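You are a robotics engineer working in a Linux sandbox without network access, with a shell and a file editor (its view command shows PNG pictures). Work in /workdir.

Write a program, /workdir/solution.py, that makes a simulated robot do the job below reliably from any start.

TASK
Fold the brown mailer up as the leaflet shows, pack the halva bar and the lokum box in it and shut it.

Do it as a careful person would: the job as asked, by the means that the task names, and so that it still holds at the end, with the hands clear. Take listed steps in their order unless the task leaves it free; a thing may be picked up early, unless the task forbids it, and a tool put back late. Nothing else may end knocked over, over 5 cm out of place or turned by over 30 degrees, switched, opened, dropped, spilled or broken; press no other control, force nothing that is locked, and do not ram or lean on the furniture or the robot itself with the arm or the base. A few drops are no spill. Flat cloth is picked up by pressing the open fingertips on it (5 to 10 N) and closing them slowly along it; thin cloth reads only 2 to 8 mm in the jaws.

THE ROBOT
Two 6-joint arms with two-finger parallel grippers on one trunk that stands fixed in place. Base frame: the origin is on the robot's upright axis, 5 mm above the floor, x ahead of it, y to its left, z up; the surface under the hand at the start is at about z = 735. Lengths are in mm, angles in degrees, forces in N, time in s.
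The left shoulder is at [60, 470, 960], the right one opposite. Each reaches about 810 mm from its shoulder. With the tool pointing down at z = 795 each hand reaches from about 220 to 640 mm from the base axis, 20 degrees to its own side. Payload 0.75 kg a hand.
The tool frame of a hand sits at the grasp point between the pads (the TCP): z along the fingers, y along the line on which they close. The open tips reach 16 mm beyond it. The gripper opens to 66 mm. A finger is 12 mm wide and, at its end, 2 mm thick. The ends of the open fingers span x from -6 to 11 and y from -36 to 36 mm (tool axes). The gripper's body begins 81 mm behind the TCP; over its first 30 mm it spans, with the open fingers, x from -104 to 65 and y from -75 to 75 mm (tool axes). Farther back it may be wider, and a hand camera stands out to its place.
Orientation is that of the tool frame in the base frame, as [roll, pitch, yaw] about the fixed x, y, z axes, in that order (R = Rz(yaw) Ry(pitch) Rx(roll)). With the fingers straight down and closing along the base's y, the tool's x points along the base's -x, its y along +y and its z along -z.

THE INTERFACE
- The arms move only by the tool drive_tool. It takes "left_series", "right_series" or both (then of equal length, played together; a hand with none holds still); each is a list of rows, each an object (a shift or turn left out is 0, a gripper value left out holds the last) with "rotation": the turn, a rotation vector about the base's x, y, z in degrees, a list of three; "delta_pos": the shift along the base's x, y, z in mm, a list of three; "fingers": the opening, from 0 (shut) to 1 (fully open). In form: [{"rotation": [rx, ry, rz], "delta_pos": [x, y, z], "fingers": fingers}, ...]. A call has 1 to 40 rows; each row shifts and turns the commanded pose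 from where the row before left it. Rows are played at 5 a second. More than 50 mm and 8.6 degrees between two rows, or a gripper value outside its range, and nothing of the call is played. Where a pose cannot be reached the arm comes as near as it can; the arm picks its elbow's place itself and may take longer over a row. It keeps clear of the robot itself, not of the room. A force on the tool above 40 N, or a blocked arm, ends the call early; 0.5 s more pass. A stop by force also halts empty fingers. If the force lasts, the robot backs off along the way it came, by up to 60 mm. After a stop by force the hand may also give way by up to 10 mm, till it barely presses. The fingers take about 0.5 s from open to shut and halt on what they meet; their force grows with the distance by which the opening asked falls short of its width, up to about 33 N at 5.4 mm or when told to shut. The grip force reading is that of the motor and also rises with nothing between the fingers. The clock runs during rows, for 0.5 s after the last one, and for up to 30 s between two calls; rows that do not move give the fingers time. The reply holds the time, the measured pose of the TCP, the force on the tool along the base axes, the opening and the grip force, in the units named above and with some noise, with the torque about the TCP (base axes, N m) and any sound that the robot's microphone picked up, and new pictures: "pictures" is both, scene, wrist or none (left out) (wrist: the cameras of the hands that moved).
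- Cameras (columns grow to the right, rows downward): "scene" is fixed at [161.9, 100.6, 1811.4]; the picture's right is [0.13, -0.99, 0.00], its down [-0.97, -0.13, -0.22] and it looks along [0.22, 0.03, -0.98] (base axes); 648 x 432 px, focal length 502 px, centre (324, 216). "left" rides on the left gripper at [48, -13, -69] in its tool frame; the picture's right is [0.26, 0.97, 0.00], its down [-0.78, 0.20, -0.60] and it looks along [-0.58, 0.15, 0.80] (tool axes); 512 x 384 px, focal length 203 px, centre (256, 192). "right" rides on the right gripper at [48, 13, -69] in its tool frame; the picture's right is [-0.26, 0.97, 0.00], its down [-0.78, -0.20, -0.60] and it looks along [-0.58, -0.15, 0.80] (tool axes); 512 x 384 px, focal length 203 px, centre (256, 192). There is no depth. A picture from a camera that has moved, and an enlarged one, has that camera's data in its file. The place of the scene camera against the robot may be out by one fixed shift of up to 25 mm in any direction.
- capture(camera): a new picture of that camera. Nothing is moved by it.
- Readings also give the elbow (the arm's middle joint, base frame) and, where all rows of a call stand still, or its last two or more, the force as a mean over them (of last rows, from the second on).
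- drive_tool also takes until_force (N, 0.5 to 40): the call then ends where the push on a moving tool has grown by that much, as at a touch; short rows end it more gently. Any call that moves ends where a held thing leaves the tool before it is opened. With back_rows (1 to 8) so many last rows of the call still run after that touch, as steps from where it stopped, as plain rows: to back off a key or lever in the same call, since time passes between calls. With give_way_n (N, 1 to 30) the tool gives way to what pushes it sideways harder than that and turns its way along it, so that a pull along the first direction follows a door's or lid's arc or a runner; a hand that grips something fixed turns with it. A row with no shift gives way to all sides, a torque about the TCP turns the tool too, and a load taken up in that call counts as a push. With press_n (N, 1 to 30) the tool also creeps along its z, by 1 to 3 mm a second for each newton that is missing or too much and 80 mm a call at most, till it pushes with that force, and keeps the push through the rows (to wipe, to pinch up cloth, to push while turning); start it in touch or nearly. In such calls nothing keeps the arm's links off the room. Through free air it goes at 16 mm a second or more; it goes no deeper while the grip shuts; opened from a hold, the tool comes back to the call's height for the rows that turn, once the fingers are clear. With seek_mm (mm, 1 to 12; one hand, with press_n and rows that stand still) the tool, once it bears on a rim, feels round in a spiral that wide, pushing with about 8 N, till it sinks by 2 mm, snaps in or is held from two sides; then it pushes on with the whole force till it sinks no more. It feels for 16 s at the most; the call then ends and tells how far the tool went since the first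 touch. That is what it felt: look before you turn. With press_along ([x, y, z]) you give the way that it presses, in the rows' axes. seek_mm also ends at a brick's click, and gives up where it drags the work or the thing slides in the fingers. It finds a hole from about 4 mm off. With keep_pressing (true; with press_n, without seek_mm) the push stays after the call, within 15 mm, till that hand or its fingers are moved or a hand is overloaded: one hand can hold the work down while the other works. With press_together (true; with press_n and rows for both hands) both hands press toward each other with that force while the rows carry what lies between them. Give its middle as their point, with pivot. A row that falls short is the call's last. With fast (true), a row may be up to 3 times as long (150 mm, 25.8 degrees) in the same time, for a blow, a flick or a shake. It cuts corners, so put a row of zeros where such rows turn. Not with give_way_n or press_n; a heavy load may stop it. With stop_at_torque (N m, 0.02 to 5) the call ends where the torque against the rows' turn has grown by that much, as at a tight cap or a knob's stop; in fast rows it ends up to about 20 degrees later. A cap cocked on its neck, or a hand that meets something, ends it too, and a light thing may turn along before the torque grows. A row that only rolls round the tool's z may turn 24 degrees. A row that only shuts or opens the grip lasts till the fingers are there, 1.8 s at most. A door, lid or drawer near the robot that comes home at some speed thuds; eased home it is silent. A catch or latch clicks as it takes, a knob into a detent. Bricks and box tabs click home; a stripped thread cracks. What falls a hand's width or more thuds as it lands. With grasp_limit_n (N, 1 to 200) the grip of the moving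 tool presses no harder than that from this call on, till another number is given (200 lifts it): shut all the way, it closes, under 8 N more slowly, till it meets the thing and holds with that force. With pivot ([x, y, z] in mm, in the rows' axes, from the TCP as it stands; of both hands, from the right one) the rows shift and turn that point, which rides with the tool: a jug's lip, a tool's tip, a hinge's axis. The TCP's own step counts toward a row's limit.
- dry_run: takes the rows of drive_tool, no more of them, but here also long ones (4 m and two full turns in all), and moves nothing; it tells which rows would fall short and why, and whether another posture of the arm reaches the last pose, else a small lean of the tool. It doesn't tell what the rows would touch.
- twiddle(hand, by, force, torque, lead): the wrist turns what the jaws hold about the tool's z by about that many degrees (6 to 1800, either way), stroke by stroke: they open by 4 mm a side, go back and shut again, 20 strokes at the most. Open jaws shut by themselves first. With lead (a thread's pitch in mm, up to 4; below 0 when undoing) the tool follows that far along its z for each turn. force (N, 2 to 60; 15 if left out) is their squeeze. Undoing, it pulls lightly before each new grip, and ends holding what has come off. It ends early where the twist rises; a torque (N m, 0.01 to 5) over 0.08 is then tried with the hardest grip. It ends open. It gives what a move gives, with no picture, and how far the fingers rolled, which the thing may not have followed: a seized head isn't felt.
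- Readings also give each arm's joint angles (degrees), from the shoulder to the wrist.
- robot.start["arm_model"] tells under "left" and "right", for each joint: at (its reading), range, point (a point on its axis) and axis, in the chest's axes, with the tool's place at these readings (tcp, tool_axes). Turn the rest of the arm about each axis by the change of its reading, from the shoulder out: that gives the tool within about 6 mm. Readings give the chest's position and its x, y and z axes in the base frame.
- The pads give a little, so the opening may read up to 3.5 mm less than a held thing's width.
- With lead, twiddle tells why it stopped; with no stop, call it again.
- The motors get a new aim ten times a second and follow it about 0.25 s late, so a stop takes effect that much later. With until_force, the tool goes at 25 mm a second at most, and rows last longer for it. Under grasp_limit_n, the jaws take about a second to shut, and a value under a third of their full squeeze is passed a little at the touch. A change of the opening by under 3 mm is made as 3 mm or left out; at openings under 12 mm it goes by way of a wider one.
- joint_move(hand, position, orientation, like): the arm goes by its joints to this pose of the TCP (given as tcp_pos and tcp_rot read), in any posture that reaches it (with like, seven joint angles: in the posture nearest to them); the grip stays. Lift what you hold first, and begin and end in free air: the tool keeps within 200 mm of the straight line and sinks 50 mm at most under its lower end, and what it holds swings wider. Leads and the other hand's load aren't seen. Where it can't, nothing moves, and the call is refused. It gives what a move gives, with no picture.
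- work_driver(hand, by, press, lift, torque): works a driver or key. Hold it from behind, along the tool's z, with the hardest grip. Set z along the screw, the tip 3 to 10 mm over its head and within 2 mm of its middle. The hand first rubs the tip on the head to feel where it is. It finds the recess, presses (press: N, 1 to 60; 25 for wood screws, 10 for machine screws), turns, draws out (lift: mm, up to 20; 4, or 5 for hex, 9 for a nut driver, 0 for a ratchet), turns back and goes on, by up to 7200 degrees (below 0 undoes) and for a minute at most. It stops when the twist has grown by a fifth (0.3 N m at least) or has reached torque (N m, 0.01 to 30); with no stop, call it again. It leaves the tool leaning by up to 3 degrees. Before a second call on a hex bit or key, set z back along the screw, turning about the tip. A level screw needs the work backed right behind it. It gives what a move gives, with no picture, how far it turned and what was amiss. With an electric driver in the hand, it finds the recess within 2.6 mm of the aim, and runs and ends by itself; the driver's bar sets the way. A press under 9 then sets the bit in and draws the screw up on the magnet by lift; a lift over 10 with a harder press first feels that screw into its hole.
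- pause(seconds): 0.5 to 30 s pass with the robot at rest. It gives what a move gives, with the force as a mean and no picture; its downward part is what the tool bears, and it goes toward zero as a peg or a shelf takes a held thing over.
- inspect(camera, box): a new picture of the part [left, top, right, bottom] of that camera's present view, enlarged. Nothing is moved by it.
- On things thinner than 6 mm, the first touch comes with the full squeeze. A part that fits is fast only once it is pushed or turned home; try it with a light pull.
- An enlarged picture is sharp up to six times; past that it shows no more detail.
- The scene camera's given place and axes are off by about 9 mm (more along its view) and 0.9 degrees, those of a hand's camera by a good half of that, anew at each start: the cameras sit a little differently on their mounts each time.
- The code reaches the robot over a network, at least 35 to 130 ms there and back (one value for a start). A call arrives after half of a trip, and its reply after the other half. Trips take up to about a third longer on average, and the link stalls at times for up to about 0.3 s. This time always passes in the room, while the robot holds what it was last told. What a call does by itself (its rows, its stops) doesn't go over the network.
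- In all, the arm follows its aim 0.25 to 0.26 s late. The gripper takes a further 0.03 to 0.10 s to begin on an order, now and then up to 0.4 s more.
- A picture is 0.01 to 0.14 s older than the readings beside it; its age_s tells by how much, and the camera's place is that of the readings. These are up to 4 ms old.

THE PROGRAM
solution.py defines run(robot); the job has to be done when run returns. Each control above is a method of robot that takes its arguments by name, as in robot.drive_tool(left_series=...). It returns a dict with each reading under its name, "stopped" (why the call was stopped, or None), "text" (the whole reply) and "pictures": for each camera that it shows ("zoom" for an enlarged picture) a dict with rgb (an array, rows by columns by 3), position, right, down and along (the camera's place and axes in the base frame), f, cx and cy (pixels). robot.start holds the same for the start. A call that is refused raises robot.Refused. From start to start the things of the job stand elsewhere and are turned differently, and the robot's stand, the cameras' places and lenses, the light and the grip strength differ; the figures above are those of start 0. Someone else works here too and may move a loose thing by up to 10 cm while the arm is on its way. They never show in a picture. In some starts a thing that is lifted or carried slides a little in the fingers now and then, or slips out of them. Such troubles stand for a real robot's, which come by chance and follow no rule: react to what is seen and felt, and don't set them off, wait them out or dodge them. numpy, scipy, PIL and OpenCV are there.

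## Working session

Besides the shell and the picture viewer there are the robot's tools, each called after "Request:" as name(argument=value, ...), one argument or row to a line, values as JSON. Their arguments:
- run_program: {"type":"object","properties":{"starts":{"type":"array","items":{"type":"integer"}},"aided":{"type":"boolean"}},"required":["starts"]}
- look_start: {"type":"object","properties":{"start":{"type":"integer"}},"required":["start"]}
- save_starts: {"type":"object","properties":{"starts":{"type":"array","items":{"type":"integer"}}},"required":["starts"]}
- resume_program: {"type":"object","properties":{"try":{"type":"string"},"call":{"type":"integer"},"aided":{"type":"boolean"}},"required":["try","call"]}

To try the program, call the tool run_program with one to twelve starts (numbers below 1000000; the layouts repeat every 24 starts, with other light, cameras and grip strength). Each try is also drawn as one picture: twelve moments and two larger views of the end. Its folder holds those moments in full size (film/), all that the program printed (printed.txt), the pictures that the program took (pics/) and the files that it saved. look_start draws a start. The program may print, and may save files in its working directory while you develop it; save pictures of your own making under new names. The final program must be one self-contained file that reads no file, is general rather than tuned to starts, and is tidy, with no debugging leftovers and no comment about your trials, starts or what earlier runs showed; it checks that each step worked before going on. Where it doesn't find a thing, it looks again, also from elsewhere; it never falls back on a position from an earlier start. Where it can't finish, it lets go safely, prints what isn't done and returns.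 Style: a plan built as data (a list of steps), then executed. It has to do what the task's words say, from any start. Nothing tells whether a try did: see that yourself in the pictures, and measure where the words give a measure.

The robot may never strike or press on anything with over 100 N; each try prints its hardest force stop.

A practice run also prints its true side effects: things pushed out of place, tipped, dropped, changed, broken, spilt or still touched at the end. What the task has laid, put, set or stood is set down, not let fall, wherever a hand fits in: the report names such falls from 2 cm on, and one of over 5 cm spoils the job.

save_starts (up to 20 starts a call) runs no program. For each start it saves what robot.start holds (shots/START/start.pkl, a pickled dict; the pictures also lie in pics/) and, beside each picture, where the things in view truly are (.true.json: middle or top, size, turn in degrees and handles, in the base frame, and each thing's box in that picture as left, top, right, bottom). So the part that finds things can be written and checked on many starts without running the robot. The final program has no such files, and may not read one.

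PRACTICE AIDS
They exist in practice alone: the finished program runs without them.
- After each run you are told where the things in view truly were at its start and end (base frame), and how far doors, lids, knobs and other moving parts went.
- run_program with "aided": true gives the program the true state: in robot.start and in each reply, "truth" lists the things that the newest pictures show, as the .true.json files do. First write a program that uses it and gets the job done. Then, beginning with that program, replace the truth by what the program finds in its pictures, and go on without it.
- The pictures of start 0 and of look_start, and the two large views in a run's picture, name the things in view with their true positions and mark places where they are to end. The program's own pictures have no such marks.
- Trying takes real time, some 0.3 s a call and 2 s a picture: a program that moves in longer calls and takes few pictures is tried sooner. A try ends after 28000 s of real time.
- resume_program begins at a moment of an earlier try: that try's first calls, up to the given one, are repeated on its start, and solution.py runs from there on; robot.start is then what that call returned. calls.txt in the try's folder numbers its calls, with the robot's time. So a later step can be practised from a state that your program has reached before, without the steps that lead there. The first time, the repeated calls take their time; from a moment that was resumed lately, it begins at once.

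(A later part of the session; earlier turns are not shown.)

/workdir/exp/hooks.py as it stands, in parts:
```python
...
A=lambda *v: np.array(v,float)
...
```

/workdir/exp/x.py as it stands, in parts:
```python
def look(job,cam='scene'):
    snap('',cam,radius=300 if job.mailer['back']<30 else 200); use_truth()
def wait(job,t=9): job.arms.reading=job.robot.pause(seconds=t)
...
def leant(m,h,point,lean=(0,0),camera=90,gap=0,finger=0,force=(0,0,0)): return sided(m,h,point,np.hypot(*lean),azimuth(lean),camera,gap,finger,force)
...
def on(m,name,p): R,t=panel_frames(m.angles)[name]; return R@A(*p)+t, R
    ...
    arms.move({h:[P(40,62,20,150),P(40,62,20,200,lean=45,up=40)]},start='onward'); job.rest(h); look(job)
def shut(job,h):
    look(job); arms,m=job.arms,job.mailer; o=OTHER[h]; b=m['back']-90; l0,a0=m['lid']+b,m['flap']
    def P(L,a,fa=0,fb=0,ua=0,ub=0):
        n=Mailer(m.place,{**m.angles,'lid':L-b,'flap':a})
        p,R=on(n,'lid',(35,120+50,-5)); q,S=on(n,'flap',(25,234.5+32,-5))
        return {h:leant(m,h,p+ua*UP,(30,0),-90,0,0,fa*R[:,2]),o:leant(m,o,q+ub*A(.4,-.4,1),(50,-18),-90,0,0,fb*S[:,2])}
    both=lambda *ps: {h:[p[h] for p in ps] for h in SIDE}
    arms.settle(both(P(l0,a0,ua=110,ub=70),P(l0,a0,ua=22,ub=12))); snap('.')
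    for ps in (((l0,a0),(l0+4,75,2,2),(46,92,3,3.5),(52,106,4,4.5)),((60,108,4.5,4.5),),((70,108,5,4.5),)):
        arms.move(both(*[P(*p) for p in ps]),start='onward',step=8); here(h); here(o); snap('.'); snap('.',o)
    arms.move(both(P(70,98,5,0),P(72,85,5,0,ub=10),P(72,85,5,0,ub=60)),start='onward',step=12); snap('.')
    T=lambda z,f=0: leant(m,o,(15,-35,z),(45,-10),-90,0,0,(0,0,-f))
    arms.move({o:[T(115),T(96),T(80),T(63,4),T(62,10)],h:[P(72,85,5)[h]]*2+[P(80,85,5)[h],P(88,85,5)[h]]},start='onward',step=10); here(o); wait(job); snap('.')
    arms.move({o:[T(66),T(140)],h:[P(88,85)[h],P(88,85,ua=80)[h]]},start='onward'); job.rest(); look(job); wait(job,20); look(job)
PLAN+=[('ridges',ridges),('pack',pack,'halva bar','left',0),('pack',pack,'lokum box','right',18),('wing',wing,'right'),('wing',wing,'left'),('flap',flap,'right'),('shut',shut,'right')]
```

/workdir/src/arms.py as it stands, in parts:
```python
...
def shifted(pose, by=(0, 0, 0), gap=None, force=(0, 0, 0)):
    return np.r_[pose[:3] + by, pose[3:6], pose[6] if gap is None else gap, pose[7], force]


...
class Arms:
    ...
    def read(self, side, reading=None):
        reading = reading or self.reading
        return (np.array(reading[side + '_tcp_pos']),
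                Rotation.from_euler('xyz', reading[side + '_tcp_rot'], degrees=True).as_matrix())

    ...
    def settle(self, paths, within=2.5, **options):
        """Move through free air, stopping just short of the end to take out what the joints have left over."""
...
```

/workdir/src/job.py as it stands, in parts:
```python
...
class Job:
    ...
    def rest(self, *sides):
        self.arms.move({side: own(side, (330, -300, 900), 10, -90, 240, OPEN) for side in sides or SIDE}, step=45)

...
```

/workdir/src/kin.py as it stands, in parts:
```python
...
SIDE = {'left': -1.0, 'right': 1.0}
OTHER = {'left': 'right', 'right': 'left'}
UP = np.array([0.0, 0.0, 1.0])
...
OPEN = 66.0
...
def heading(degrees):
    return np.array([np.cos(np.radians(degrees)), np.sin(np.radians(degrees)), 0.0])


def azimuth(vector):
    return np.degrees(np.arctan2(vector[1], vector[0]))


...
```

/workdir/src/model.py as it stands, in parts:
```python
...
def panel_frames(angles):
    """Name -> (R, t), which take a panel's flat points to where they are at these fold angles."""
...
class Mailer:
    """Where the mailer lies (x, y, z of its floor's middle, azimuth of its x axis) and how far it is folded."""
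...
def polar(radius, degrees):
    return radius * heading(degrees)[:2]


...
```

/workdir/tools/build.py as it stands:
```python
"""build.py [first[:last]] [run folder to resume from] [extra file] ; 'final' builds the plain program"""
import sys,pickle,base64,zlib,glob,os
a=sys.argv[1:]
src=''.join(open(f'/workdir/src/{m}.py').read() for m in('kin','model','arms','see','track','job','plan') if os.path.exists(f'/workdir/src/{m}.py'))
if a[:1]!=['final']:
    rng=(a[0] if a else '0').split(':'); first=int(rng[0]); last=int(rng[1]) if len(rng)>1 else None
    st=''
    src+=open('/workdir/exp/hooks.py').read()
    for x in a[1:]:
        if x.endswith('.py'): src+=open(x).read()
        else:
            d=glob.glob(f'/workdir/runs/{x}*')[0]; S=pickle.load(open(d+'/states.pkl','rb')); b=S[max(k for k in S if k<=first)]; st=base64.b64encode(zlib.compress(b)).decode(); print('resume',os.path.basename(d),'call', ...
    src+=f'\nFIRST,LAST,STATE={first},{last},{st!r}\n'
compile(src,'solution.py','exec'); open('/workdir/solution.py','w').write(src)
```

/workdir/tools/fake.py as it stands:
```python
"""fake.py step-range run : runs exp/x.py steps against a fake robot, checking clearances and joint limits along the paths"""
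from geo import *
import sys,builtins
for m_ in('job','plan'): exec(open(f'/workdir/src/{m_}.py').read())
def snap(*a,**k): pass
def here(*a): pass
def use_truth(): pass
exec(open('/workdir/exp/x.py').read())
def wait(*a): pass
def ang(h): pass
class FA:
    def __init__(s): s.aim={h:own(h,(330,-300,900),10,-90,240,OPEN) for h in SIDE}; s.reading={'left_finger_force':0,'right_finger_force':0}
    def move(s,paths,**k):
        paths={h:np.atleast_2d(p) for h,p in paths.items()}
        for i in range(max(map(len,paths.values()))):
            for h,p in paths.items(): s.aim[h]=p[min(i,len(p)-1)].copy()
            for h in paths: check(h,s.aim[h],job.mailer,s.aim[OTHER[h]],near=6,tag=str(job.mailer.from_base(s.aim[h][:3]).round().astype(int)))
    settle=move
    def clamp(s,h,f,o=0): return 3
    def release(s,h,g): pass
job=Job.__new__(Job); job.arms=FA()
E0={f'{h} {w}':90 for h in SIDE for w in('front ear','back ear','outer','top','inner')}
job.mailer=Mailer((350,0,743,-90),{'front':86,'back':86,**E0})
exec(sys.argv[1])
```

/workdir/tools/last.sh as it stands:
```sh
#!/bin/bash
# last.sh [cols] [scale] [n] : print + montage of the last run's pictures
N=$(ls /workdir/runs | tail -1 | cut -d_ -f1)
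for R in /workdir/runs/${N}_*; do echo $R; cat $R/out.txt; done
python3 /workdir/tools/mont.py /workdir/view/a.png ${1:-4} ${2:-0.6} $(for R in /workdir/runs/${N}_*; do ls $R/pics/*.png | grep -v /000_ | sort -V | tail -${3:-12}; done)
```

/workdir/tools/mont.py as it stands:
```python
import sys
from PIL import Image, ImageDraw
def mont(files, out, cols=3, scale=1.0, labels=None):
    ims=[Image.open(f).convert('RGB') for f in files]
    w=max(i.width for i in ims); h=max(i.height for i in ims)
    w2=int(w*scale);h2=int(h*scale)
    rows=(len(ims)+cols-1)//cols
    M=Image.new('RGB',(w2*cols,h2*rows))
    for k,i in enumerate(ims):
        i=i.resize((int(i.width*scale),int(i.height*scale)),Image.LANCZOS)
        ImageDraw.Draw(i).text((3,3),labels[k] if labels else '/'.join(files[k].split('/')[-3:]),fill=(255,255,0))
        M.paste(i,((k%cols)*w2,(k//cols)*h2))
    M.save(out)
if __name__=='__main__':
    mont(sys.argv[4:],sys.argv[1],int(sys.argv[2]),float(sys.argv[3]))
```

View /workdir/view/a.png

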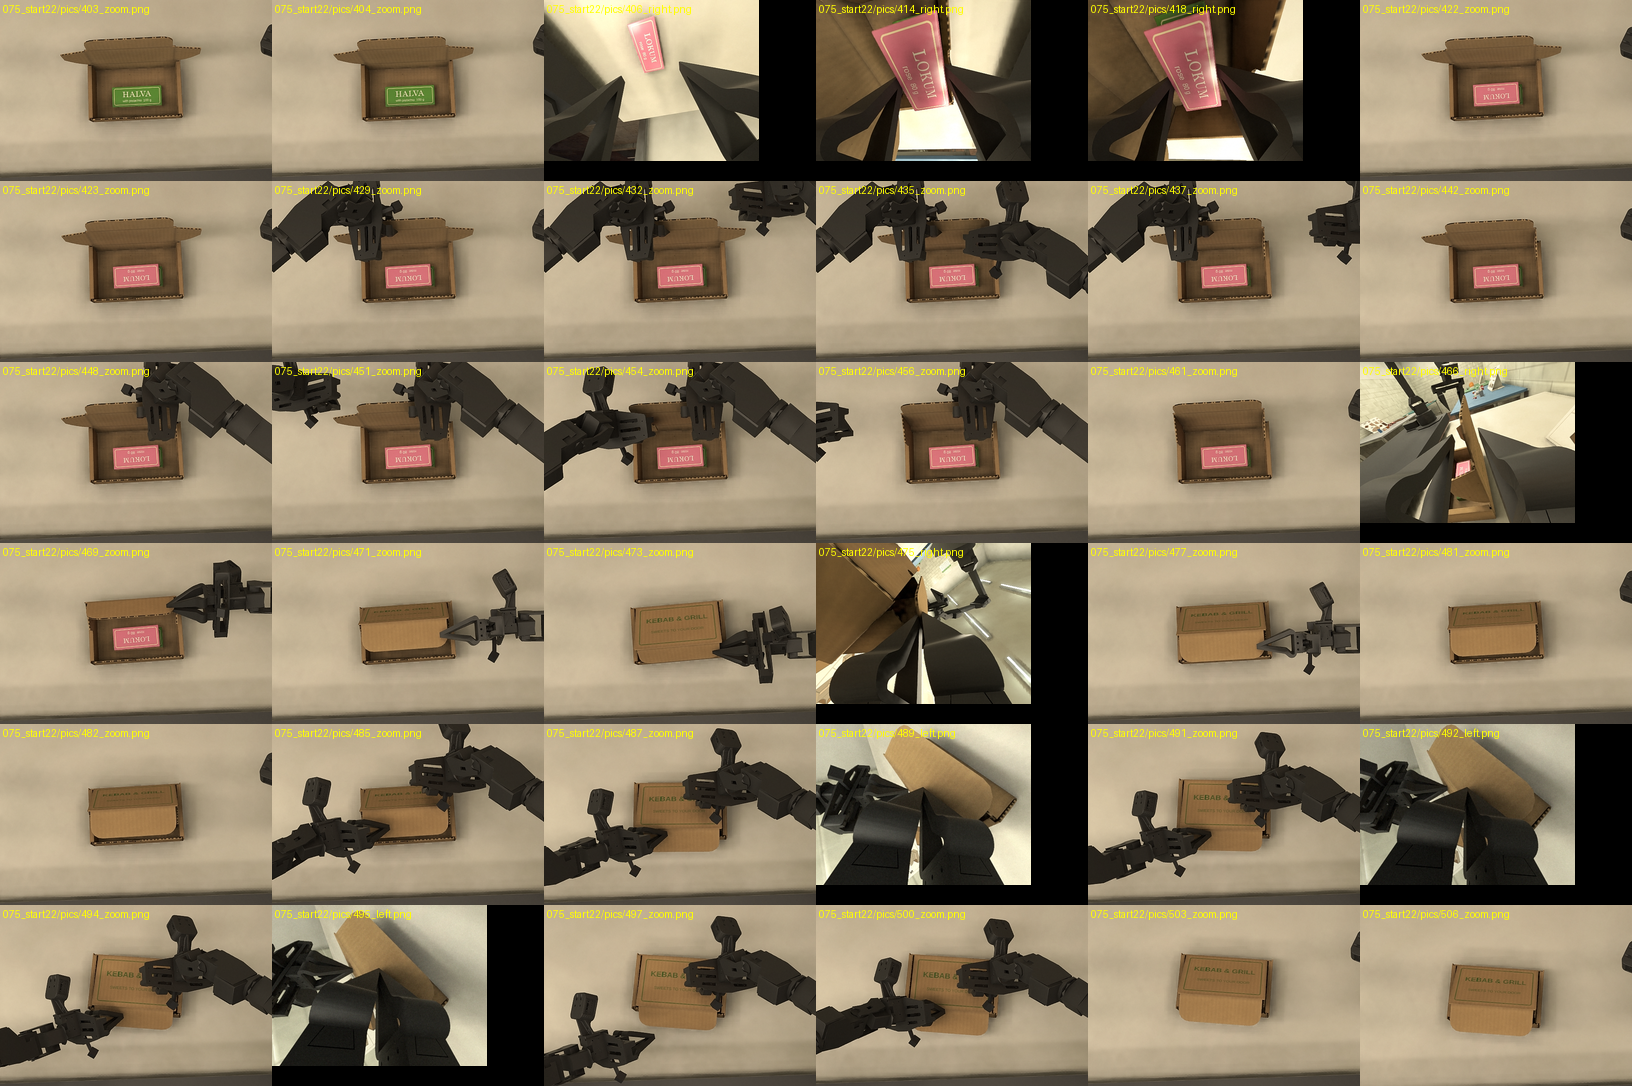

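```bash
cd /workdir
python3 - <<'E'
s=open('exp/x.py').read()
i=s.index('def shut(job,h):'); j=s.index("PLAN+=[('ridges'")
s=s[:i]+'''def shut(job,h):
    look(job); arms,m=job.arms,job.mailer; o=OTHER[h]; b=m['back']-90; l0,a0=m['lid']+b,m['flap']
    def B(L,a,f=0,up=0):
        q,S=on(Mailer(m.place,{**m.angles,'lid':L-b,'flap':a}),'flap',(0,234.5+40,-np.interp(L+a,(90,170),(2,4.5)))); d=A(0,59,61)-q; d/=np.linalg.norm(d)
        return leant(m,o,q+up*A(0,-.4,1),(8,-22),180,0,0,f*(d+.25*np.cross(d,(1,0,0))))
    S=lambda y,z,f=0: leant(m,h,(0,y,z),(45,14),-90,0,0,(0,-f,0))
    arms.settle({o:[B(l0,a0,up=60),B(l0,a0,up=10)],h:[shifted(S(100,130),100*SIDE[h]*heading(m.place[3])),S(85,50),S(67,45)]}); snap('.')
    for ps in (((l0,a0,0),(l0+12,a0,.6),(48,70,1.8)),((52,90,2.8),(54,112,3.8)),((62,113,3.8),(69,112,3.8))):
        arms.move({o:[B(*p) for p in ps],h:[S(65,45,max(0,p[2]-1)) for p in ps]},start='onward',step=8); here(h); here(o); snap('.'); snap('.',o)
    arms.move({o:[B(69,98),B(69,80,up=6),B(69,85,up=65)],h:S(70,45)},start='onward',step=12); snap('.')
    T=lambda z,f=0: leant(m,o,(0,-35,z),(8,-10),180,0,0,(0,0,-f))
    arms.move({o:[T(125),T(96),T(80,1),T(63,4),T(62,10)]},start='onward',step=10); here(o); wait(job); snap('.')
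    arms.move({o:[T(66),T(140)],h:[S(85,50),S(100,130)]},start='onward'); job.rest(); look(job); wait(job,30); look(job)
'''+s[j:]
open('exp/x.py','w').write(s)
E
python3 tools/fake.py "job.mailer.angles.update({'front':90,'back':90,'lid':32,'flap':56,'left wing':88,'right wing':88}); shut(job,'right')" | cut -c1-90 | awk '!s[$0]++'; python3 tools/build.py 24 075 exp/x.py
```

```text
[  0 -66 221] l q [72, 22, 79, -20, 66, 168]  str503 minX158 
[100 100 130] r q [26, 37, 82, 53, 65, 1]  str495 minX408 
[  0 -46 171] l q [69, 25, 83, -21, 58, 168]  str492 minX178 
[ 0 85 50] r q [37, 53, 69, 57, 56, 4]  str532 minX393 
[ 0 67 45] r q [38, 51, 74, 59, 53, 2]  str518 minX375 f+/back 1; f+/lid 1; f-/back 0; f-/
[  0 -42 161] l q [69, 26, 83, -21, 56, 169]  str490 minX182 f+/flap -0; f-/flap -0
[ 0 65 45] r q [38, 50, 74, 59, 53, 1]  str516 minX373 f+/back -1; f+/lid -0; f-/back -2; 
[  0 -60 139] l q [71, 27, 87, -23, 53, 173] LIMIT str478 minX164 f-/flap -0
[  0 -63 121] l q [71, 28, 89, -24, 51, 175] LIMIT str473 minX161 f-/flap 2
[  0 -59 102] l q [71, 30, 89, -25, 48, 176] LIMIT str470 minX165 f-/flap -2
[  0 -48  91] l q [70, 32, 89, -25, 47, 175] LIMIT str472 minX176 f-/flap -12
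[  0 -50  75] l q [70, 33, 90, -26, 45, 176] LIMIT str469 minX174 f-/flap -4; cam/flap 3
[  0 -52  62] l q [70, 34, 90, -27, 43, 178] LIMIT str467 minX172 f+/front 3; f-/front 5; 
[  0 -61  64] l q [71, 34, 91, -27, 43, 179] LIMIT str464 minX163 f+/front 4; f-/front 4; 
[ 0 70 45] r q [38, 51, 73, 59, 54, 2]  str520 minX378 f+/back 4; f+/lid 4; f-/back 3; f-/
[  0 -74  76] l q [73, 32, 92, -27, 45, -180] LIMIT str462 minX150 
[  0 -95 133] l q [75, 25, 91, -24, 53, 178] LIMIT str466 minX129 
[  0 -35 125] l q [64, 31, 79, -6, 58, 156]  str502 minX219 f+/flap -10; f-/flap -9
[  0 -35  96] l q [64, 34, 81, -7, 53, 157]  str496 minX219 f+/flap -12; f-/flap -14
[  0 -35  80] l q [64, 35, 82, -7, 51, 157]  str494 minX219 f+/flap -9; f-/flap -14; cam/f
[  0 -35  63] l q [64, 37, 83, -7, 49, 158]  str492 minX219 f+/flap -1; f-/flap -5; rail/l
[  0 -35  62] l q [64, 37, 83, -7, 49, 158]  str491 minX219 f+/flap -0; f-/flap -4; rail/l
[  0 -35  66] l q [64, 36, 83, -7, 49, 158]  str492 minX219 f+/flap -3; f-/flap -8; rail/l
[  0 -35 140] l q [64, 30, 78, -6, 60, 156]  str506 minX219 f+/flap -6; f-/flap -6
[  0 100 130] r q [36, 47, 62, 51, 63, 15]  str547 minX408 
[-300  -20  157] l q [26, -3, 123, 11, 56, -39]  str340 minX257 
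[300 -20 157] r q [26, -3, 123, 11, 56, -39]  str340 minX257 
resume 075_start22 call 419
```

Request:
resume_program(
  try="075_start22",
  call=419,
  aided=true,
)

```text
start 22: the program ran to its end; ended at 865 s after 11 calls; force stops 0; side effects: sweet box back is still touched; sweet box flap is still touched; picture: runs/076_start22/film.png
truly, at the start (base frame, mm): brown mailer middle [330.0, -123.0, 743.0], turned -112.0 degrees; halva bar middle [325.0, 365.0, 750.0], turned 23.0 degrees; brown mailer inside top [333.0, -125.0, 744.0], turned -112.0 degrees; lokum box middle [337.0, -503.0, 751.0], turned -94.0 degrees; brown mailer left outer wall middle [378.0, -4.0, 743.0], turned to -0.0 degrees (shut 90.0, open 0.0); brown mailer left wall top middle [391.0, 28.0, 743.0], turned to 0.0 degrees (shut 90.0, open 0.0); brown mailer left front ear middle [294.0, 22.0, 743.0], turned to -0.0 degrees (shut 90.0, open 0.0); brown mailer left inner wall middle [404.0, 59.0, 743.0], turned to 0.0 degrees (shut 90.0, open 0.0); brown mailer right lid wing middle [453.0, -292.0, 743.0], turned to 0.0 degrees (shut 90.0, open 0.0); brown mailer right back ear middle [365.0, -269.0, 743.0], turned to 0.0 degrees (shut 90.0, open 0.0); brown mailer left back ear middle [457.0, -44.0, 743.0], turned to 0.0 degrees (shut 90.0, open 0.0); brown mailer right outer wall middle [281.0, -242.0, 743.0], turned to -0.0 degrees (shut 90.0, open 0.0); brown mailer right wall top middle [268.0, -274.0, 743.0], turned to 0.0 degrees (shut 90.0, open 0.0); brown mailer lid middle [494.0, -190.0, 743.0], turned to -0.0 degrees (shut 90.0, open 0.0); brown mailer front wall middle [247.0, -89.0, 743.0], turned to 0.0 degrees (shut 90.0, open 0.0);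 brown mailer back wall middle [413.0, -157.0, 743.0], turned to -0.0 degrees (shut 90.0, open 0.0)
truly, at the end (base frame, mm): brown mailer middle [353.0, 4.0, 743.0], turned -89.0 degrees; brown mailer tuck flap middle [305.0, 3.0, 860.0], turned to 85.7 degrees (shut 90.0, open 0.0); brown mailer back wall middle [411.0, 5.0, 773.0], turned to 91.2 degrees (shut 90.0, open 0.0); brown mailer lid middle [367.0, 4.0, 841.0], turned to 47.9 degrees (shut 90.0, open 0.0); brown mailer front wall middle [294.0, 2.0, 773.0], turned to 89.5 degrees (shut 90.0, open 0.0); brown mailer right lid wing middle [354.0, -83.0, 825.0], turned to 90.4 degrees (shut 90.0, open 0.0); brown mailer right inner wall middle [355.0, -88.0, 774.0], turned to 94.9 degrees (shut 90.0, open 0.0); brown mailer right wall top middle [355.0, -92.0, 804.0], turned to 84.4 degrees (shut 90.0, open 0.0); brown mailer left lid wing middle [350.0, 90.0, 825.0], turned to 92.0 degrees (shut 90.0, open 0.0); brown mailer right outer wall middle [355.0, -95.0, 773.0], turned to 89.6 degrees (shut 90.0, open 0.0); brown mailer left wall top middle [351.0, 99.0, 804.0], turned to 85.3 degrees (shut 90.0, open 0.0); brown mailer left inner wall middle [351.0, 95.0, 774.0], turned to 94.0 degrees (shut 90.0, open 0.0); brown mailer left outer wall middle [351.0, 102.0, 773.0], turned to 89.6 degrees (shut 90.0, open 0.0); leaflet middle [742.0, -91.0, 874.0], turned -89.0 degrees
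truly, parts that move: brown mailer left outer wall turns from 90 (shut) to 0 (open) degrees: -0 at the start, -0 to 90.2 on the way, 89.6 at the end; brown mailer left wall top turns from 90 (shut) to 0 (open) degrees: 0 at the start, 0 to 85.3 on the way, 85.3 at the end; brown mailer left front ear turns from 90 (shut) to 0 (open) degrees: -0 at the start, -0 to -0 on the way, -0 at the end; brown mailer left inner wall turns from 90 (shut) to 0 (open) degrees: 0 at the start, 0 to 104.3 on the way, 94 at the end; brown mailer right lid wing turns from 90 (shut) to 0 (open) degrees: 0 at the start, 0 to 151.9 on the way, 90.4 at the end; brown mailer right back ear turns from 90 (shut) to 0 (open) degrees: 0 at the start, 0 to 0 on the way, 0 at the end; brown mailer left back ear turns from 90 (shut) to 0 (open) degrees: 0 at the start, 0 to 0 on the way, 0 at the end; brown mailer right outer wall turns from 90 (shut) to 0 (open) degrees: -0 at the start, -0 to 89.7 on the way, 89.6 at the end
```

```bash
cd /workdir; tools/last.sh 4 0.55 12
```

```text
/workdir/runs/076_start22
== 24 shut (call 420, 850.6 s)
421   TRUE  [355.   4. 743. -89.]  front=90 back=91 lid=32 flap=56 LfEa=90? LbEa=90? LWi=92 LOu=90 LTo=85 LIn=94 RfEa=90 RbEa=90? RWi=90 ROu=90 RTo=84 RIn=95
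425   TRUE . [355.   4. 743. -89.]  front=90 back=91
      r [ 0.2 65.9 45.1] e [0.2 0.9 0.1] [ 0.4 -0.4] F [-7.3 12.1 -4.6] w 0.0
      l [ -0.2 -61.5 123.3] e [-0.2  2.5  1.9] [0.2 0. ] F [1.1 0.3 4.2] w 0.0
427   TRUE . [354.   4. 743. -89.]  front=90 back=91 lid=45 flap=72
428   TRUE . [354.   4. 743. -89.]  front=90 back=91
   ! 429 ['left hand out of reach, approached as far as the arm can: row 3 (row 3: joint 6 at its end (1 is at the shoulder); short by 7.0 mm and 1.0 degrees)']
FAILED Trouble('an arm could not reach its pose')
430   TRUE fail [353.   4. 743. -89.]  front=90 back=91 lid=48 flap=86
end 430 864.4
```

View /workdir/view/a.png

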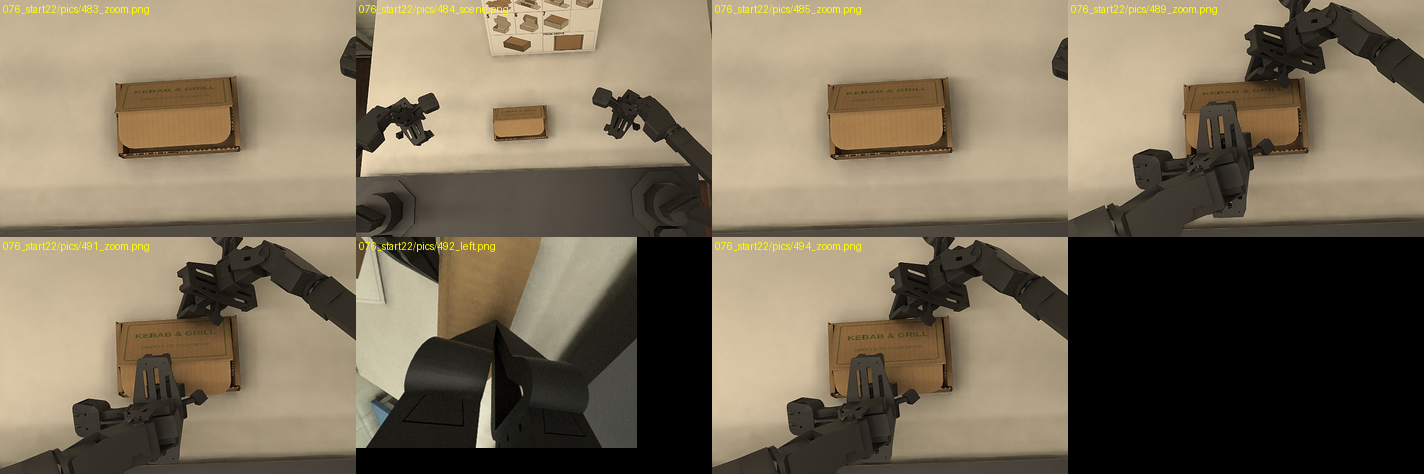

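```bash
cd /workdir; sed -i 's/(8,-22),180/(12,-22),0/; s/(8,-10),180/(12,-10),0/' exp/x.py
python3 tools/fake.py "job.mailer.angles.update({'front':90,'back':90,'lid':32,'flap':56,'left wing':88,'right wing':88}); shut(job,'right')" | grep -E 'LIMIT|OTHER'; python3 tools/build.py 24 075 exp/x.py
```

```text
resume 075_start22 call 419
```

Request:
resume_program(
  try="075_start22",
  call=419,
  aided=true,
)

```text
start 22: the program ran to its end; ended at 918 s after 26 calls; force stops 0; side effects: none; picture: runs/077_start22/film.png
truly, at the start (base frame, mm): brown mailer middle [330.0, -123.0, 743.0], turned -112.0 degrees; halva bar middle [325.0, 365.0, 750.0], turned 23.0 degrees; brown mailer inside top [333.0, -125.0, 744.0], turned -112.0 degrees; lokum box middle [337.0, -503.0, 751.0], turned -94.0 degrees; brown mailer left outer wall middle [378.0, -4.0, 743.0], turned to -0.0 degrees (shut 90.0, open 0.0); brown mailer left wall top middle [391.0, 28.0, 743.0], turned to 0.0 degrees (shut 90.0, open 0.0); brown mailer left front ear middle [294.0, 22.0, 743.0], turned to -0.0 degrees (shut 90.0, open 0.0); brown mailer left inner wall middle [404.0, 59.0, 743.0], turned to 0.0 degrees (shut 90.0, open 0.0); brown mailer right lid wing middle [453.0, -292.0, 743.0], turned to 0.0 degrees (shut 90.0, open 0.0); brown mailer right back ear middle [365.0, -269.0, 743.0], turned to 0.0 degrees (shut 90.0, open 0.0); brown mailer left back ear middle [457.0, -44.0, 743.0], turned to 0.0 degrees (shut 90.0, open 0.0); brown mailer right outer wall middle [281.0, -242.0, 743.0], turned to -0.0 degrees (shut 90.0, open 0.0); brown mailer right wall top middle [268.0, -274.0, 743.0], turned to 0.0 degrees (shut 90.0, open 0.0); brown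 mailer lid middle [494.0, -190.0, 743.0], turned to -0.0 degrees (shut 90.0, open 0.0); brown mailer front wall middle [247.0, -89.0, 743.0], turned to 0.0 degrees (shut 90.0, open 0.0); brown mailer back wall middle [413.0, -157.0, 743.0], turned to -0.0 degrees (shut 90.0, open 0.0)
truly, at the end (base frame, mm): brown mailer middle [378.0, 6.0, 743.0], turned -94.0 degrees; halva bar middle [365.0, 5.0, 753.0], turned -93.0 degrees; lokum box middle [365.0, 7.0, 772.0], turned 88.0 degrees; brown mailer left lid wing middle [399.0, 92.0, 847.0], turned to 91.9 degrees (shut 90.0, open 0.0); brown mailer left wall top middle [384.0, 101.0, 804.0], turned to 85.3 degrees (shut 90.0, open 0.0); brown mailer right lid wing middle [387.0, -81.0, 847.0], turned to 90.3 degrees (shut 90.0, open 0.0); brown mailer right wall top middle [371.0, -89.0, 804.0], turned to 84.3 degrees (shut 90.0, open 0.0); brown mailer left outer wall middle [384.0, 105.0, 773.0], turned to 89.6 degrees (shut 90.0, open 0.0); brown mailer left inner wall middle [384.0, 98.0, 774.0], turned to 94.0 degrees (shut 90.0, open 0.0); brown mailer right outer wall middle [371.0, -92.0, 773.0], turned to 89.6 degrees (shut 90.0, open 0.0); brown mailer right inner wall middle [371.0, -85.0, 774.0], turned to 94.9 degrees (shut 90.0, open 0.0); brown mailer tuck flap middle [363.0, 7.0, 907.0], turned to 67.8 degrees (shut 90.0, open 0.0); brown mailer lid middle [414.0, 4.0, 856.0], turned to 25.5 degrees (shut 90.0, open 0.0); brown mailer front wall middle [319.0, 10.0, 773.0], turned to 89.5 degrees (shut 90.0, open 0.0); brown mailer back wall middle [437.0, 2.0, 773.0], turned to 89.1 degrees (shut 90.0, open 0.0)
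truly, parts that move: brown mailer left outer wall turns from 90 (shut) to 0 (open) degrees: -0 at the start, -0 to 89.6 on the way, 89.6 at the end; brown mailer left wall top turns from 90 (shut) to 0 (open) degrees: 0 at the start, 0 to 85.3 on the way, 85.3 at the end; brown mailer left front ear turns from 90 (shut) to 0 (open) degrees: -0 at the start, -0 to -0 on the way, -0 at the end; brown mailer left inner wall turns from 90 (shut) to 0 (open) degrees: 0 at the start, 0 to 94 on the way, 94 at the end; brown mailer right lid wing turns from 90 (shut) to 0 (open) degrees: 0 at the start, 0 to 90.4 on the way, 90.3 at the end; brown mailer right back ear turns from 90 (shut) to 0 (open) degrees: 0 at the start, 0 to 0 on the way, 0 at the end; brown mailer left back ear turns from 90 (shut) to 0 (open) degrees: 0 at the start, 0 to 0 on the way, 0 at the end; brown mailer right outer wall turns from 90 (shut) to 0 (open) degrees: -0 at the start, -0 to 89.6 on the way, 89.6 at the end
```

```bash
cd /workdir; tools/last.sh 4 0.55 12
```

```text
/workdir/runs/077_start22
== 24 shut (call 420, 850.6 s)
421   TRUE  [355.   4. 743. -89.]  front=90 back=91 lid=32 flap=56 LfEa=90? LbEa=90? LWi=92 LOu=90 LTo=85 LIn=94 RfEa=90? RbEa=90? RWi=90 ROu=90 RTo=84 RIn=95
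426   TRUE . [354.   4. 743. -89.]  front=90 back=91
      r [-0.5 65.9 45. ] e [-0.5  0.9  0. ] [ 0.3 -0.4] F [-7.8 12.  -5.7] w 0.0
      l [  0.2 -62.  121.1] e [ 0.2  2.  -0.3] [-0.1 -0.3] F [ 1.3 -0.1  5. ] w 0.0
428   TRUE . [354.   4. 743. -89.]  front=90 back=91 lid=46 flap=73
429   TRUE . [354.   4. 743. -89.]  front=90 back=91
      r [-0.6 64.8 46.2] e [-0.6 -0.2  1.2] [ 0.4 -0.2] F [-4.   8.7 -3.9] w 0.0
      l [  0.7 -48.8  90.4] e [ 0.7  0.  -0.1] [-0.  -0.2] F [-7.8 -7.4  3.5] w 0.0
431   TRUE . [353.   3. 743. -89.]  front=90 back=91 lid=54 flap=112
432   TRUE . [353.   3. 743. -89.]  front=90 back=91
      r [-0.7 64.7 46.2] e [-0.7 -0.3  1.2] [ 0.3 -0.2] F [-4.3  9.9 -5.3] w 0.0
      l [  0.2 -48.   63.9] e [0.2 5.  2. ] [-0.4 -0.5] F [ 3.2 -0.7  5. ] w 0.0
434   TRUE . [353.   4. 743. -89.]  front=90 back=91 lid=56 flap=117
435   TRUE . [353.   4. 743. -89.]  front=90 back=91
437   TRUE . [354.   4. 743. -89.]  front=90 back=91 lid=32 flap=64
      l [ -4.3 -42.8  49.9] e [ -4.3  -7.8 -12.1] [1.4 0.8] F [ 2.4 -1.9  6.3] w 0.0
440   TRUE . [363.   5. 743. -92.]  front=90 back=90 lid=46 flap=117
443   TRUE  [378.   6. 743. -94.]  front=90 back=89 lid=26 flap=68 LfEa=90? LbEa=90? LWi=92 LOu=90 LTo=85 LIn=94 RfEa=90? RbEa=90? RWi=90 ROu=90 RTo=84 RIn=95
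445   TRUE  [378.   6. 743. -94.]  front=90 back=89 lid=26 flap=68 LfEa=90? LbEa=90? LWi=92 LOu=90 LTo=85 LIn=94 RfEa=90? RbEa=90? RWi=90 ROu=90 RTo=84 RIn=95
end 445 917.8
```

View /workdir/view/a.png

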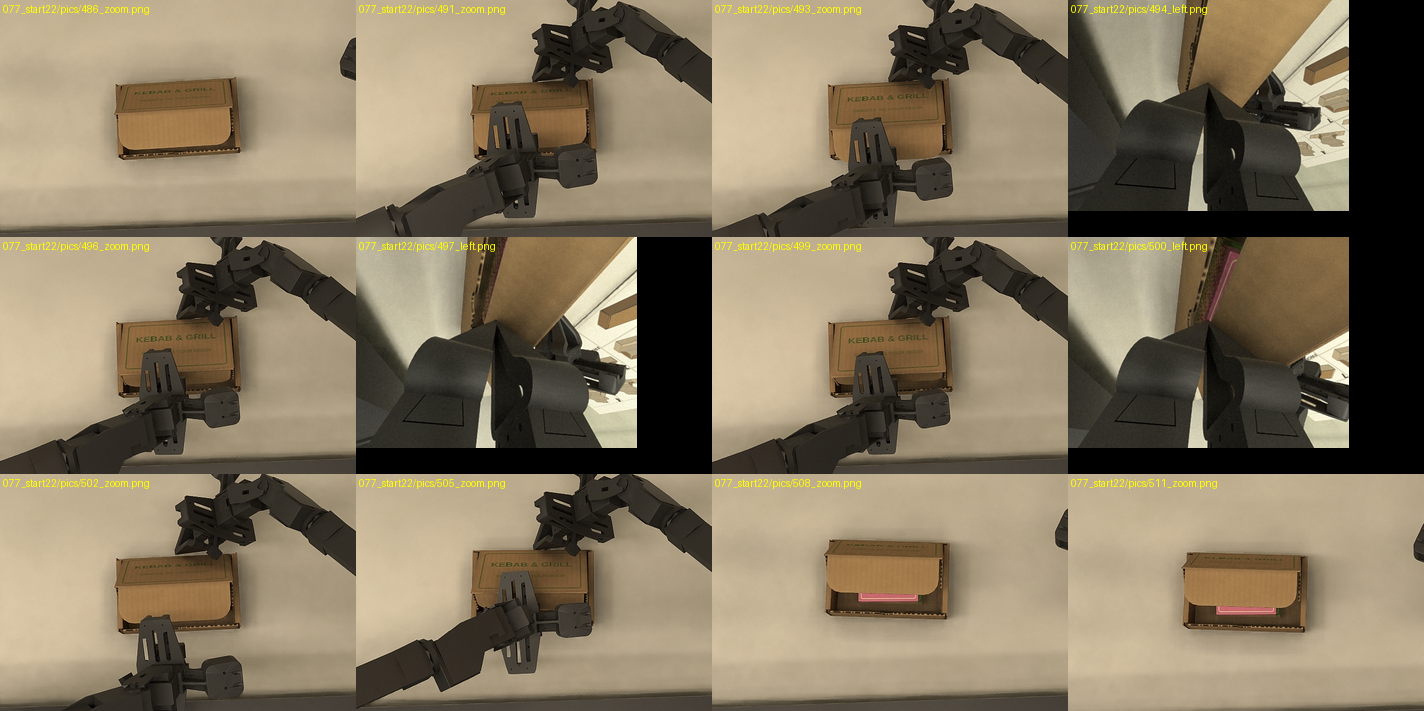

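```bash
cd /workdir; python3 - <<'E'
s=open('exp/x.py').read()
i=s.index('def shut(job,h):'); j=s.index("PLAN+=[('ridges'")
s=s[:i]+'''def shut(job,h):
    look(job); arms,m=job.arms,job.mailer; o=OTHER[h]; b=m['back']-90; l0,a0=m['lid']+b,m['flap']
    def B(L,a,c=6,f=0,g=0,up=0):
        n=Mailer(m.place,{**m.angles,'lid':L-b,'flap':a}); q,_=on(n,'flap',(0,234.5+38,-2)); p,R=on(n,'lid',(0,234.5-32,-2-c)); d=A(0,59,61)-q; d/=np.linalg.norm(d)
        return leant(m,o,(p+q)/2+up*UP,(10,-azimuth((p-q)[1:])),0,min(OPEN,np.linalg.norm(p-q)),0,f*d+g*R[:,2])
    def T(L,lean,g,up=0):
        p,R=on(Mailer(m.place,{**m.angles,'lid':L-b}),'lid',(0,234.5-32,-2))
        return leant(m,o,p+up*UP+np.r_[0,polar(30,180-lean)],(10,lean),0,60,0,g*R[:,2])
    S=lambda y,z,f=0: leant(m,h,(0,y,z),(55,14),-90,0,0,(0,-f,0))
    arms.settle({o:[B(l0,a0,up=70),B(l0,a0,up=10)],h:[shifted(S(100,130),100*SIDE[h]*heading(m.place[3])),S(85,50),S(67,45)]}); snap('.')
    for ps in (((l0,a0,6,0),(l0+12,a0,6,.5,.4),(48,70,6,1.8,.5),(52,90,5,2.8,.6),(54,109,1,3.4,.8)),((60,110,0,2.5,2),(70,110,0,2,2.6))):
        arms.move({o:[B(*p) for p in ps],h:[S(65,45,max(0,p[3]-1)*(p[2]>0)) for p in ps]},start='onward',step=8); here(h); here(o); snap('.'); snap('.',o)
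    arms.move({o:[T(70,-25,2.6),T(71,0,2.6)],h:S(72,45)},start='onward',step=12); snap('.')
    arms.move({o:[T(80,8,4),T(90,8,6),T(91,8,12)]},start='onward',step=10); here(o); wait(job); snap('.')
    arms.move({o:[T(88,8,0),T(88,8,0,80)],h:[S(85,50),S(100,130)]},start='onward'); job.rest(); look(job); wait(job,30); look(job)
'''+s[j:]
open('exp/x.py','w').write(s)
E
python3 tools/fake.py "job.mailer.angles.update({'front':90,'back':90,'lid':32,'flap':56,'left wing':88,'right wing':88}); shut(job,'right')" | grep ' l q'| sed 's/f[+-]\/[a-z ]* -\?[0-9]*;\?//g' | cut -c1-150; python3 tools/build.py 24 075 exp/x.py
```

```text
[  0  -9 218] l q [50, 54, 24, 25, 109, -33]  str603 minX308 
[  0  -9 158] l q [50, 50, 41, 24, 96, -39]  str586 minX308 
[  0  -9 158] l q [50, 50, 41, 24, 96, -39]  str586 minX308 
[  0  -9 148] l q [50, 51, 43, 24, 94, -40]  str583 minX308  f+/OTHER rail 18; 
[  0 -25 132] l q [55, 40, 62, 15, 76, -39]  str547 minX269  
[  0 -29 122] l q [59, 35, 73, 5, 63, -33]  str520 minX245   
[  0 -29 110] l q [65, 32, 83, -12, 51, -19]  str492 minX216  
[  0 -26 102] l q [69, 31, 88, -29, 45, -4]  str475 minX185  
[  0 -30  93] l q [71, 32, 91, -40, 43, 8]  str465 minX161 
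[  0 -34  77] l q [76, 35, 94, -59, 44, 27]  str453 minX126  
[  0 -45  78] l q [71, 33, 91, -30, 42, 1]  str466 minX168 
[  0 -48  90] l q [61, 36, 78, 6, 57, -32]  str505 minX227   cam/flap 0
[  0 -52  81] l q [58, 39, 74, 14, 63, -37]  str517 minX237   cam/flap -7
[  0 -53  67] l q [59, 40, 75, 14, 61, -38]  str514 minX236   rail/lid -5; rail/flap -5; cam/flap -17
[  0 -53  66] l q [59, 40, 75, 14, 61, -38]  str514 minX236   rail/lid -6; rail/flap -7; cam/flap -16
[  0 -53  70] l q [59, 40, 75, 14, 61, -38]  str515 minX236   rail/lid -3; rail/flap -3; cam/flap -16
[  0 -53 150] l q [59, 34, 69, 13, 73, -35]  str531 minX236 
[-300  -20  157] l q [26, -3, 123, 11, 56, -39]  str340 minX257 
resume 075_start22 call 419
```

```bash
cd /workdir; python3 - <<'E'
s=open('exp/x.py').read()
s=s.replace("p,R=on(n,'lid',(0,234.5-32,-2-c)); d=","R,t=panel_frames(n.angles)['lid']; w=(q-t)@R; p=R@A(0,w[1]-np.sqrt(64**2-(w[2]+2+c)**2),-2-c)+t; d=").replace("(10,-azimuth((p-q)[1:]))","(28,-1.04*azimuth((p-q)[1:]))")
s=s.replace("(0,234.5-32,-2))","(0,234.5-58,-2))").replace("polar(30,180-lean)],(10,lean),0,60,0,g*R[:,2])","polar(30 if L<75 else 20,180-lean)],(28,lean),0,60 if L<75 else 40,0,g*R[:,2])")
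s=s.replace("(60,110,0,2.5,2),(70,110,0,2,2.6)","(60,110,0,2.5,3),(70,110,0,2.2,3.8)").replace("T(70,-25,2.6),T(71,0,2.6)","T(70,-8,3.8),T(71,18,3.8)").replace("T(80,8,4),T(90,8,6),T(91,8,12)","T(80,9,4),T(90,0,6),T(91,0,12)").replace("T(88,8,0),T(88,8,0,80)","T(88,0,0),T(88,0,0,80)")
open('exp/x.py','w').write(s)
E
python3 tools/fake.py "job.mailer.angles.update({'front':90,'back':90,'lid':32,'flap':56,'left wing':88,'right wing':88}); shut(job,'right')" | grep ' l q'| sed 's/f[+-]\/[a-z ]* -\?[0-9]*;\?//g' | cut -c1-90; python3 tools/build.py 24 075 exp/x.py
```

```text
[  0 -10 220] l q [46, 35, 62, 36, 80, -49]  str548 minX304 
[  0 -10 160] l q [46, 37, 69, 37, 72, -55]  str531 minX304 
[  0 -10 160] l q [46, 37, 69, 37, 72, -55]  str531 minX304 
[  0 -10 150] l q [46, 38, 70, 38, 71, -56]  str529 minX304  
[  0 -27 134] l q [51, 30, 84, 31, 53, -55]  str488 minX264  
[  0 -29 122] l q [55, 27, 91, 24, 40, -51]  str464 minX246   
[  0 -24 107] l q [57, 27, 95, 18, 31, -46]  str450 minX236    cam/flap -4
[  0 -15  94] l q [54, 30, 92, 25, 36, -53]  str462 minX255   rail/flap 6; cam/flap -14; c
[  0 -17  85] l q [56, 30, 95, 19, 29, -49]  str450 minX243    rail/lid 4; rail/flap -2; c
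[  0 -20  71] l q [61, 29, 101, -6, 16, -24]  str428 minX221    rail/lid -1; rail/flap -14
[  0 -23  78] l q [57, 30, 97, 18, 26, -47]  str444 minX235   rail/lid -0; rail/flap -7; b
[  0 -22  91] l q [48, 39, 79, 38, 58, -61]  str502 minX284   rail/lid 5; rail/flap 4; cam
[  0 -16  76] l q [50, 36, 85, 34, 47, -61]  str484 minX274   rail/lid -5; rail/flap -6; b
[  0 -18  63] l q [54, 34, 92, 29, 34, -58]  str462 minX258    rail/lid -14; rail/flap -15
[  0 -18  62] l q [54, 34, 92, 30, 34, -58]  str462 minX257    rail/lid -15; rail/flap -15
[  0 -17  65] l q [54, 34, 92, 29, 35, -58]  str462 minX258    rail/lid -13; rail/flap -14
[  0 -17 145] l q [54, 26, 88, 23, 45, -50]  str476 minX258   
[-300  -20  157] l q [26, -3, 123, 11, 56, -39]  str340 minX257 
resume 075_start22 call 419
```

Request:
resume_program(
  try="075_start22",
  call=419,
  aided=true,
)

```text
start 22: the program ran to its end; ended at 915 s after 23 calls; force stops 0; side effects: none; picture: runs/078_start22/film.png
truly, at the start (base frame, mm): brown mailer middle [330.0, -123.0, 743.0], turned -112.0 degrees; halva bar middle [325.0, 365.0, 750.0], turned 23.0 degrees; brown mailer inside top [333.0, -125.0, 744.0], turned -112.0 degrees; lokum box middle [337.0, -503.0, 751.0], turned -94.0 degrees; brown mailer left outer wall middle [378.0, -4.0, 743.0], turned to -0.0 degrees (shut 90.0, open 0.0); brown mailer left wall top middle [391.0, 28.0, 743.0], turned to 0.0 degrees (shut 90.0, open 0.0); brown mailer left front ear middle [294.0, 22.0, 743.0], turned to -0.0 degrees (shut 90.0, open 0.0); brown mailer left inner wall middle [404.0, 59.0, 743.0], turned to 0.0 degrees (shut 90.0, open 0.0); brown mailer right lid wing middle [453.0, -292.0, 743.0], turned to 0.0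 degrees (shut 90.0, open 0.0); brown mailer right back ear middle [365.0, -269.0, 743.0], turned to 0.0 degrees (shut 90.0, open 0.0); brown mailer left back ear middle [457.0, -44.0, 743.0], turned to 0.0 degrees (shut 90.0, open 0.0); brown mailer right outer wall middle [281.0, -242.0, 743.0], turned to -0.0 degrees (shut 90.0, open 0.0); brown mailer right wall top middle [268.0, -274.0, 743.0], turned to 0.0 degrees (shut 90.0, open 0.0); brown mailer lid middle [494.0, -190.0, 743.0], turned to -0.0 degrees (shut 90.0, open 0.0); brown mailer front wall middle [247.0, -89.0, 743.0], turned to 0.0 degrees (shut 90.0, open 0.0); brown mailer back wall middle [413.0, -157.0, 743.0], turned to -0.0 degrees (shut 90.0, open 0.0)
truly, at the end (base frame, mm): brown mailer middle [362.0, -3.0, 743.0], turned -92.0 degrees; brown mailer right wall top middle [358.0, -98.0, 804.0], turned to 84.3 degrees (shut 90.0, open 0.0); brown mailer left wall top middle [365.0, 93.0, 804.0], turned to 85.3 degrees (shut 90.0, open 0.0); brown mailer right outer wall middle [358.0, -101.0, 773.0], turned to 89.6 degrees (shut 90.0, open 0.0); brown mailer right front ear middle [325.0, -97.0, 772.0], turned to 89.5 degrees (shut 90.0, open 0.0); brown mailer right inner wall middle [359.0, -94.0, 774.0], turned to 95.0 degrees (shut 90.0, open 0.0); brown mailer left outer wall middle [365.0, 96.0, 773.0], turned to 89.6 degrees (shut 90.0, open 0.0); brown mailer right lid wing middle [359.0, -90.0, 779.0], turned to 90.3 degrees (shut 90.0, open 0.0); brown mailer left inner wall middle [364.0, 89.0, 774.0], turned to 94.0 degrees (shut 90.0, open 0.0); brown mailer left lid wing middle [365.0, 84.0, 779.0], turned to 91.8 degrees (shut 90.0, open 0.0); brown mailer lid middle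 [362.0, -3.0, 801.0], turned to 91.4 degrees (shut 90.0, open 0.0); brown mailer front wall middle [302.0, -1.0, 773.0], turned to 89.3 degrees (shut 90.0, open 0.0); brown mailer tuck flap middle [305.0, -1.0, 772.0], turned to 88.1 degrees (shut 90.0, open 0.0); brown mailer back wall middle [420.0, -5.0, 773.0], turned to 90.9 degrees (shut 90.0, open 0.0)
truly, parts that move: brown mailer left outer wall turns from 90 (shut) to 0 (open) degrees: -0 at the start, -0 to 89.6 on the way, 89.6 at the end; brown mailer left wall top turns from 90 (shut) to 0 (open) degrees: 0 at the start, 0 to 85.3 on the way, 85.3 at the end; brown mailer left front ear turns from 90 (shut) to 0 (open) degrees: -0 at the start, -0 to -0 on the way, -0 at the end; brown mailer left inner wall turns from 90 (shut) to 0 (open) degrees: 0 at the start, 0 to 94 on the way, 94 at the end; brown mailer right lid wing turns from 90 (shut) to 0 (open) degrees: 0 at the start, 0 to 90.4 on the way, 90.3 at the end; brown mailer right back ear turns from 90 (shut) to 0 (open) degrees: 0 at the start, 0 to 0 on the way, 0 at the end; brown mailer left back ear turns from 90 (shut) to 0 (open) degrees: 0 at the start, 0 to 0 on the way, 0 at the end; brown mailer right outer wall turns from 90 (shut) to 0 (open) degrees: -0 at the start, -0 to 89.6 on the way, 89.6 at the end
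```

```bash
cd /workdir; tools/last.sh 4 0.55 12
```

```text
/workdir/runs/078_start22
== 24 shut (call 420, 850.6 s)
421   TRUE  [355.   4. 743. -89.]  front=90 back=91 lid=32 flap=56 LfEa=90? LbEa=90? LWi=92 LOu=90 LTo=85 LIn=94 RfEa=90? RbEa=90? RWi=90 ROu=90 RTo=84 RIn=95
426   TRUE . [349.   5. 743. -91.]  front=90 back=91?
      r [-0.2 60.4 44.3] e [-0.2 -4.6 -0.7] [-0.4  0.6] F [-1.6  8.8 -3.1] w 0.0
      l [  1.5 -21.9  92.3] e [ 1.5 -6.  -1.5] [0.2 0.4] F [ -9.7 -10.8   3.8] w 66.0
428   TRUE . [348.   5. 743. -92.]  front=90 back=91 lid=59 flap=109
429   TRUE . [348.   5. 743. -92.]  front=90 back=91
      r [-0.3 60.9 45. ] e [-0.3 -4.1  0. ] [-0.3  0.4] F [-3.4  8.6 -2.9] w 0.0
      l [  0.3 -27.1  67.3] e [ 0.3 -5.8 -4.1] [0.4 1.1] F [4.5 1.3 2.3] w 66.0
431   TRUE . [349.   5. 743. -92.]  front=90 back=91 lid=76 flap=107
432   TRUE . [349.   5. 743. -92.]  front=90 back=91
434   TRUE . [350.   0. 743. -92.]  front=89 back=90 lid=64 flap=103
      l [ 14.  -20.5  97. ] e [14.  -1.7 35. ] [-3.4 -0.6] F [-6.6 -3.4 39. ] w 44.7
437   TRUE . [362.  -3. 743. -92.]  front=89 back=91 lid=91 flap=88
440   TRUE  [362.  -3. 743. -92.]  front=89 back=91 lid=91 flap=88 LfEa=90? LbEa=90? LWi=92 LOu=90 LTo=85 LIn=94 RfEa=90 RbEa=90? RWi=90 ROu=90 RTo=84 RIn=95
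442   TRUE  [362.  -3. 743. -92.]  front=89 back=91 lid=91 flap=88 LfEa=90? LbEa=90? LWi=92 LOu=90 LTo=85 LIn=94 RfEa=90 RbEa=90? RWi=90 ROu=90 RTo=84 RIn=95
end 442 914.5
```

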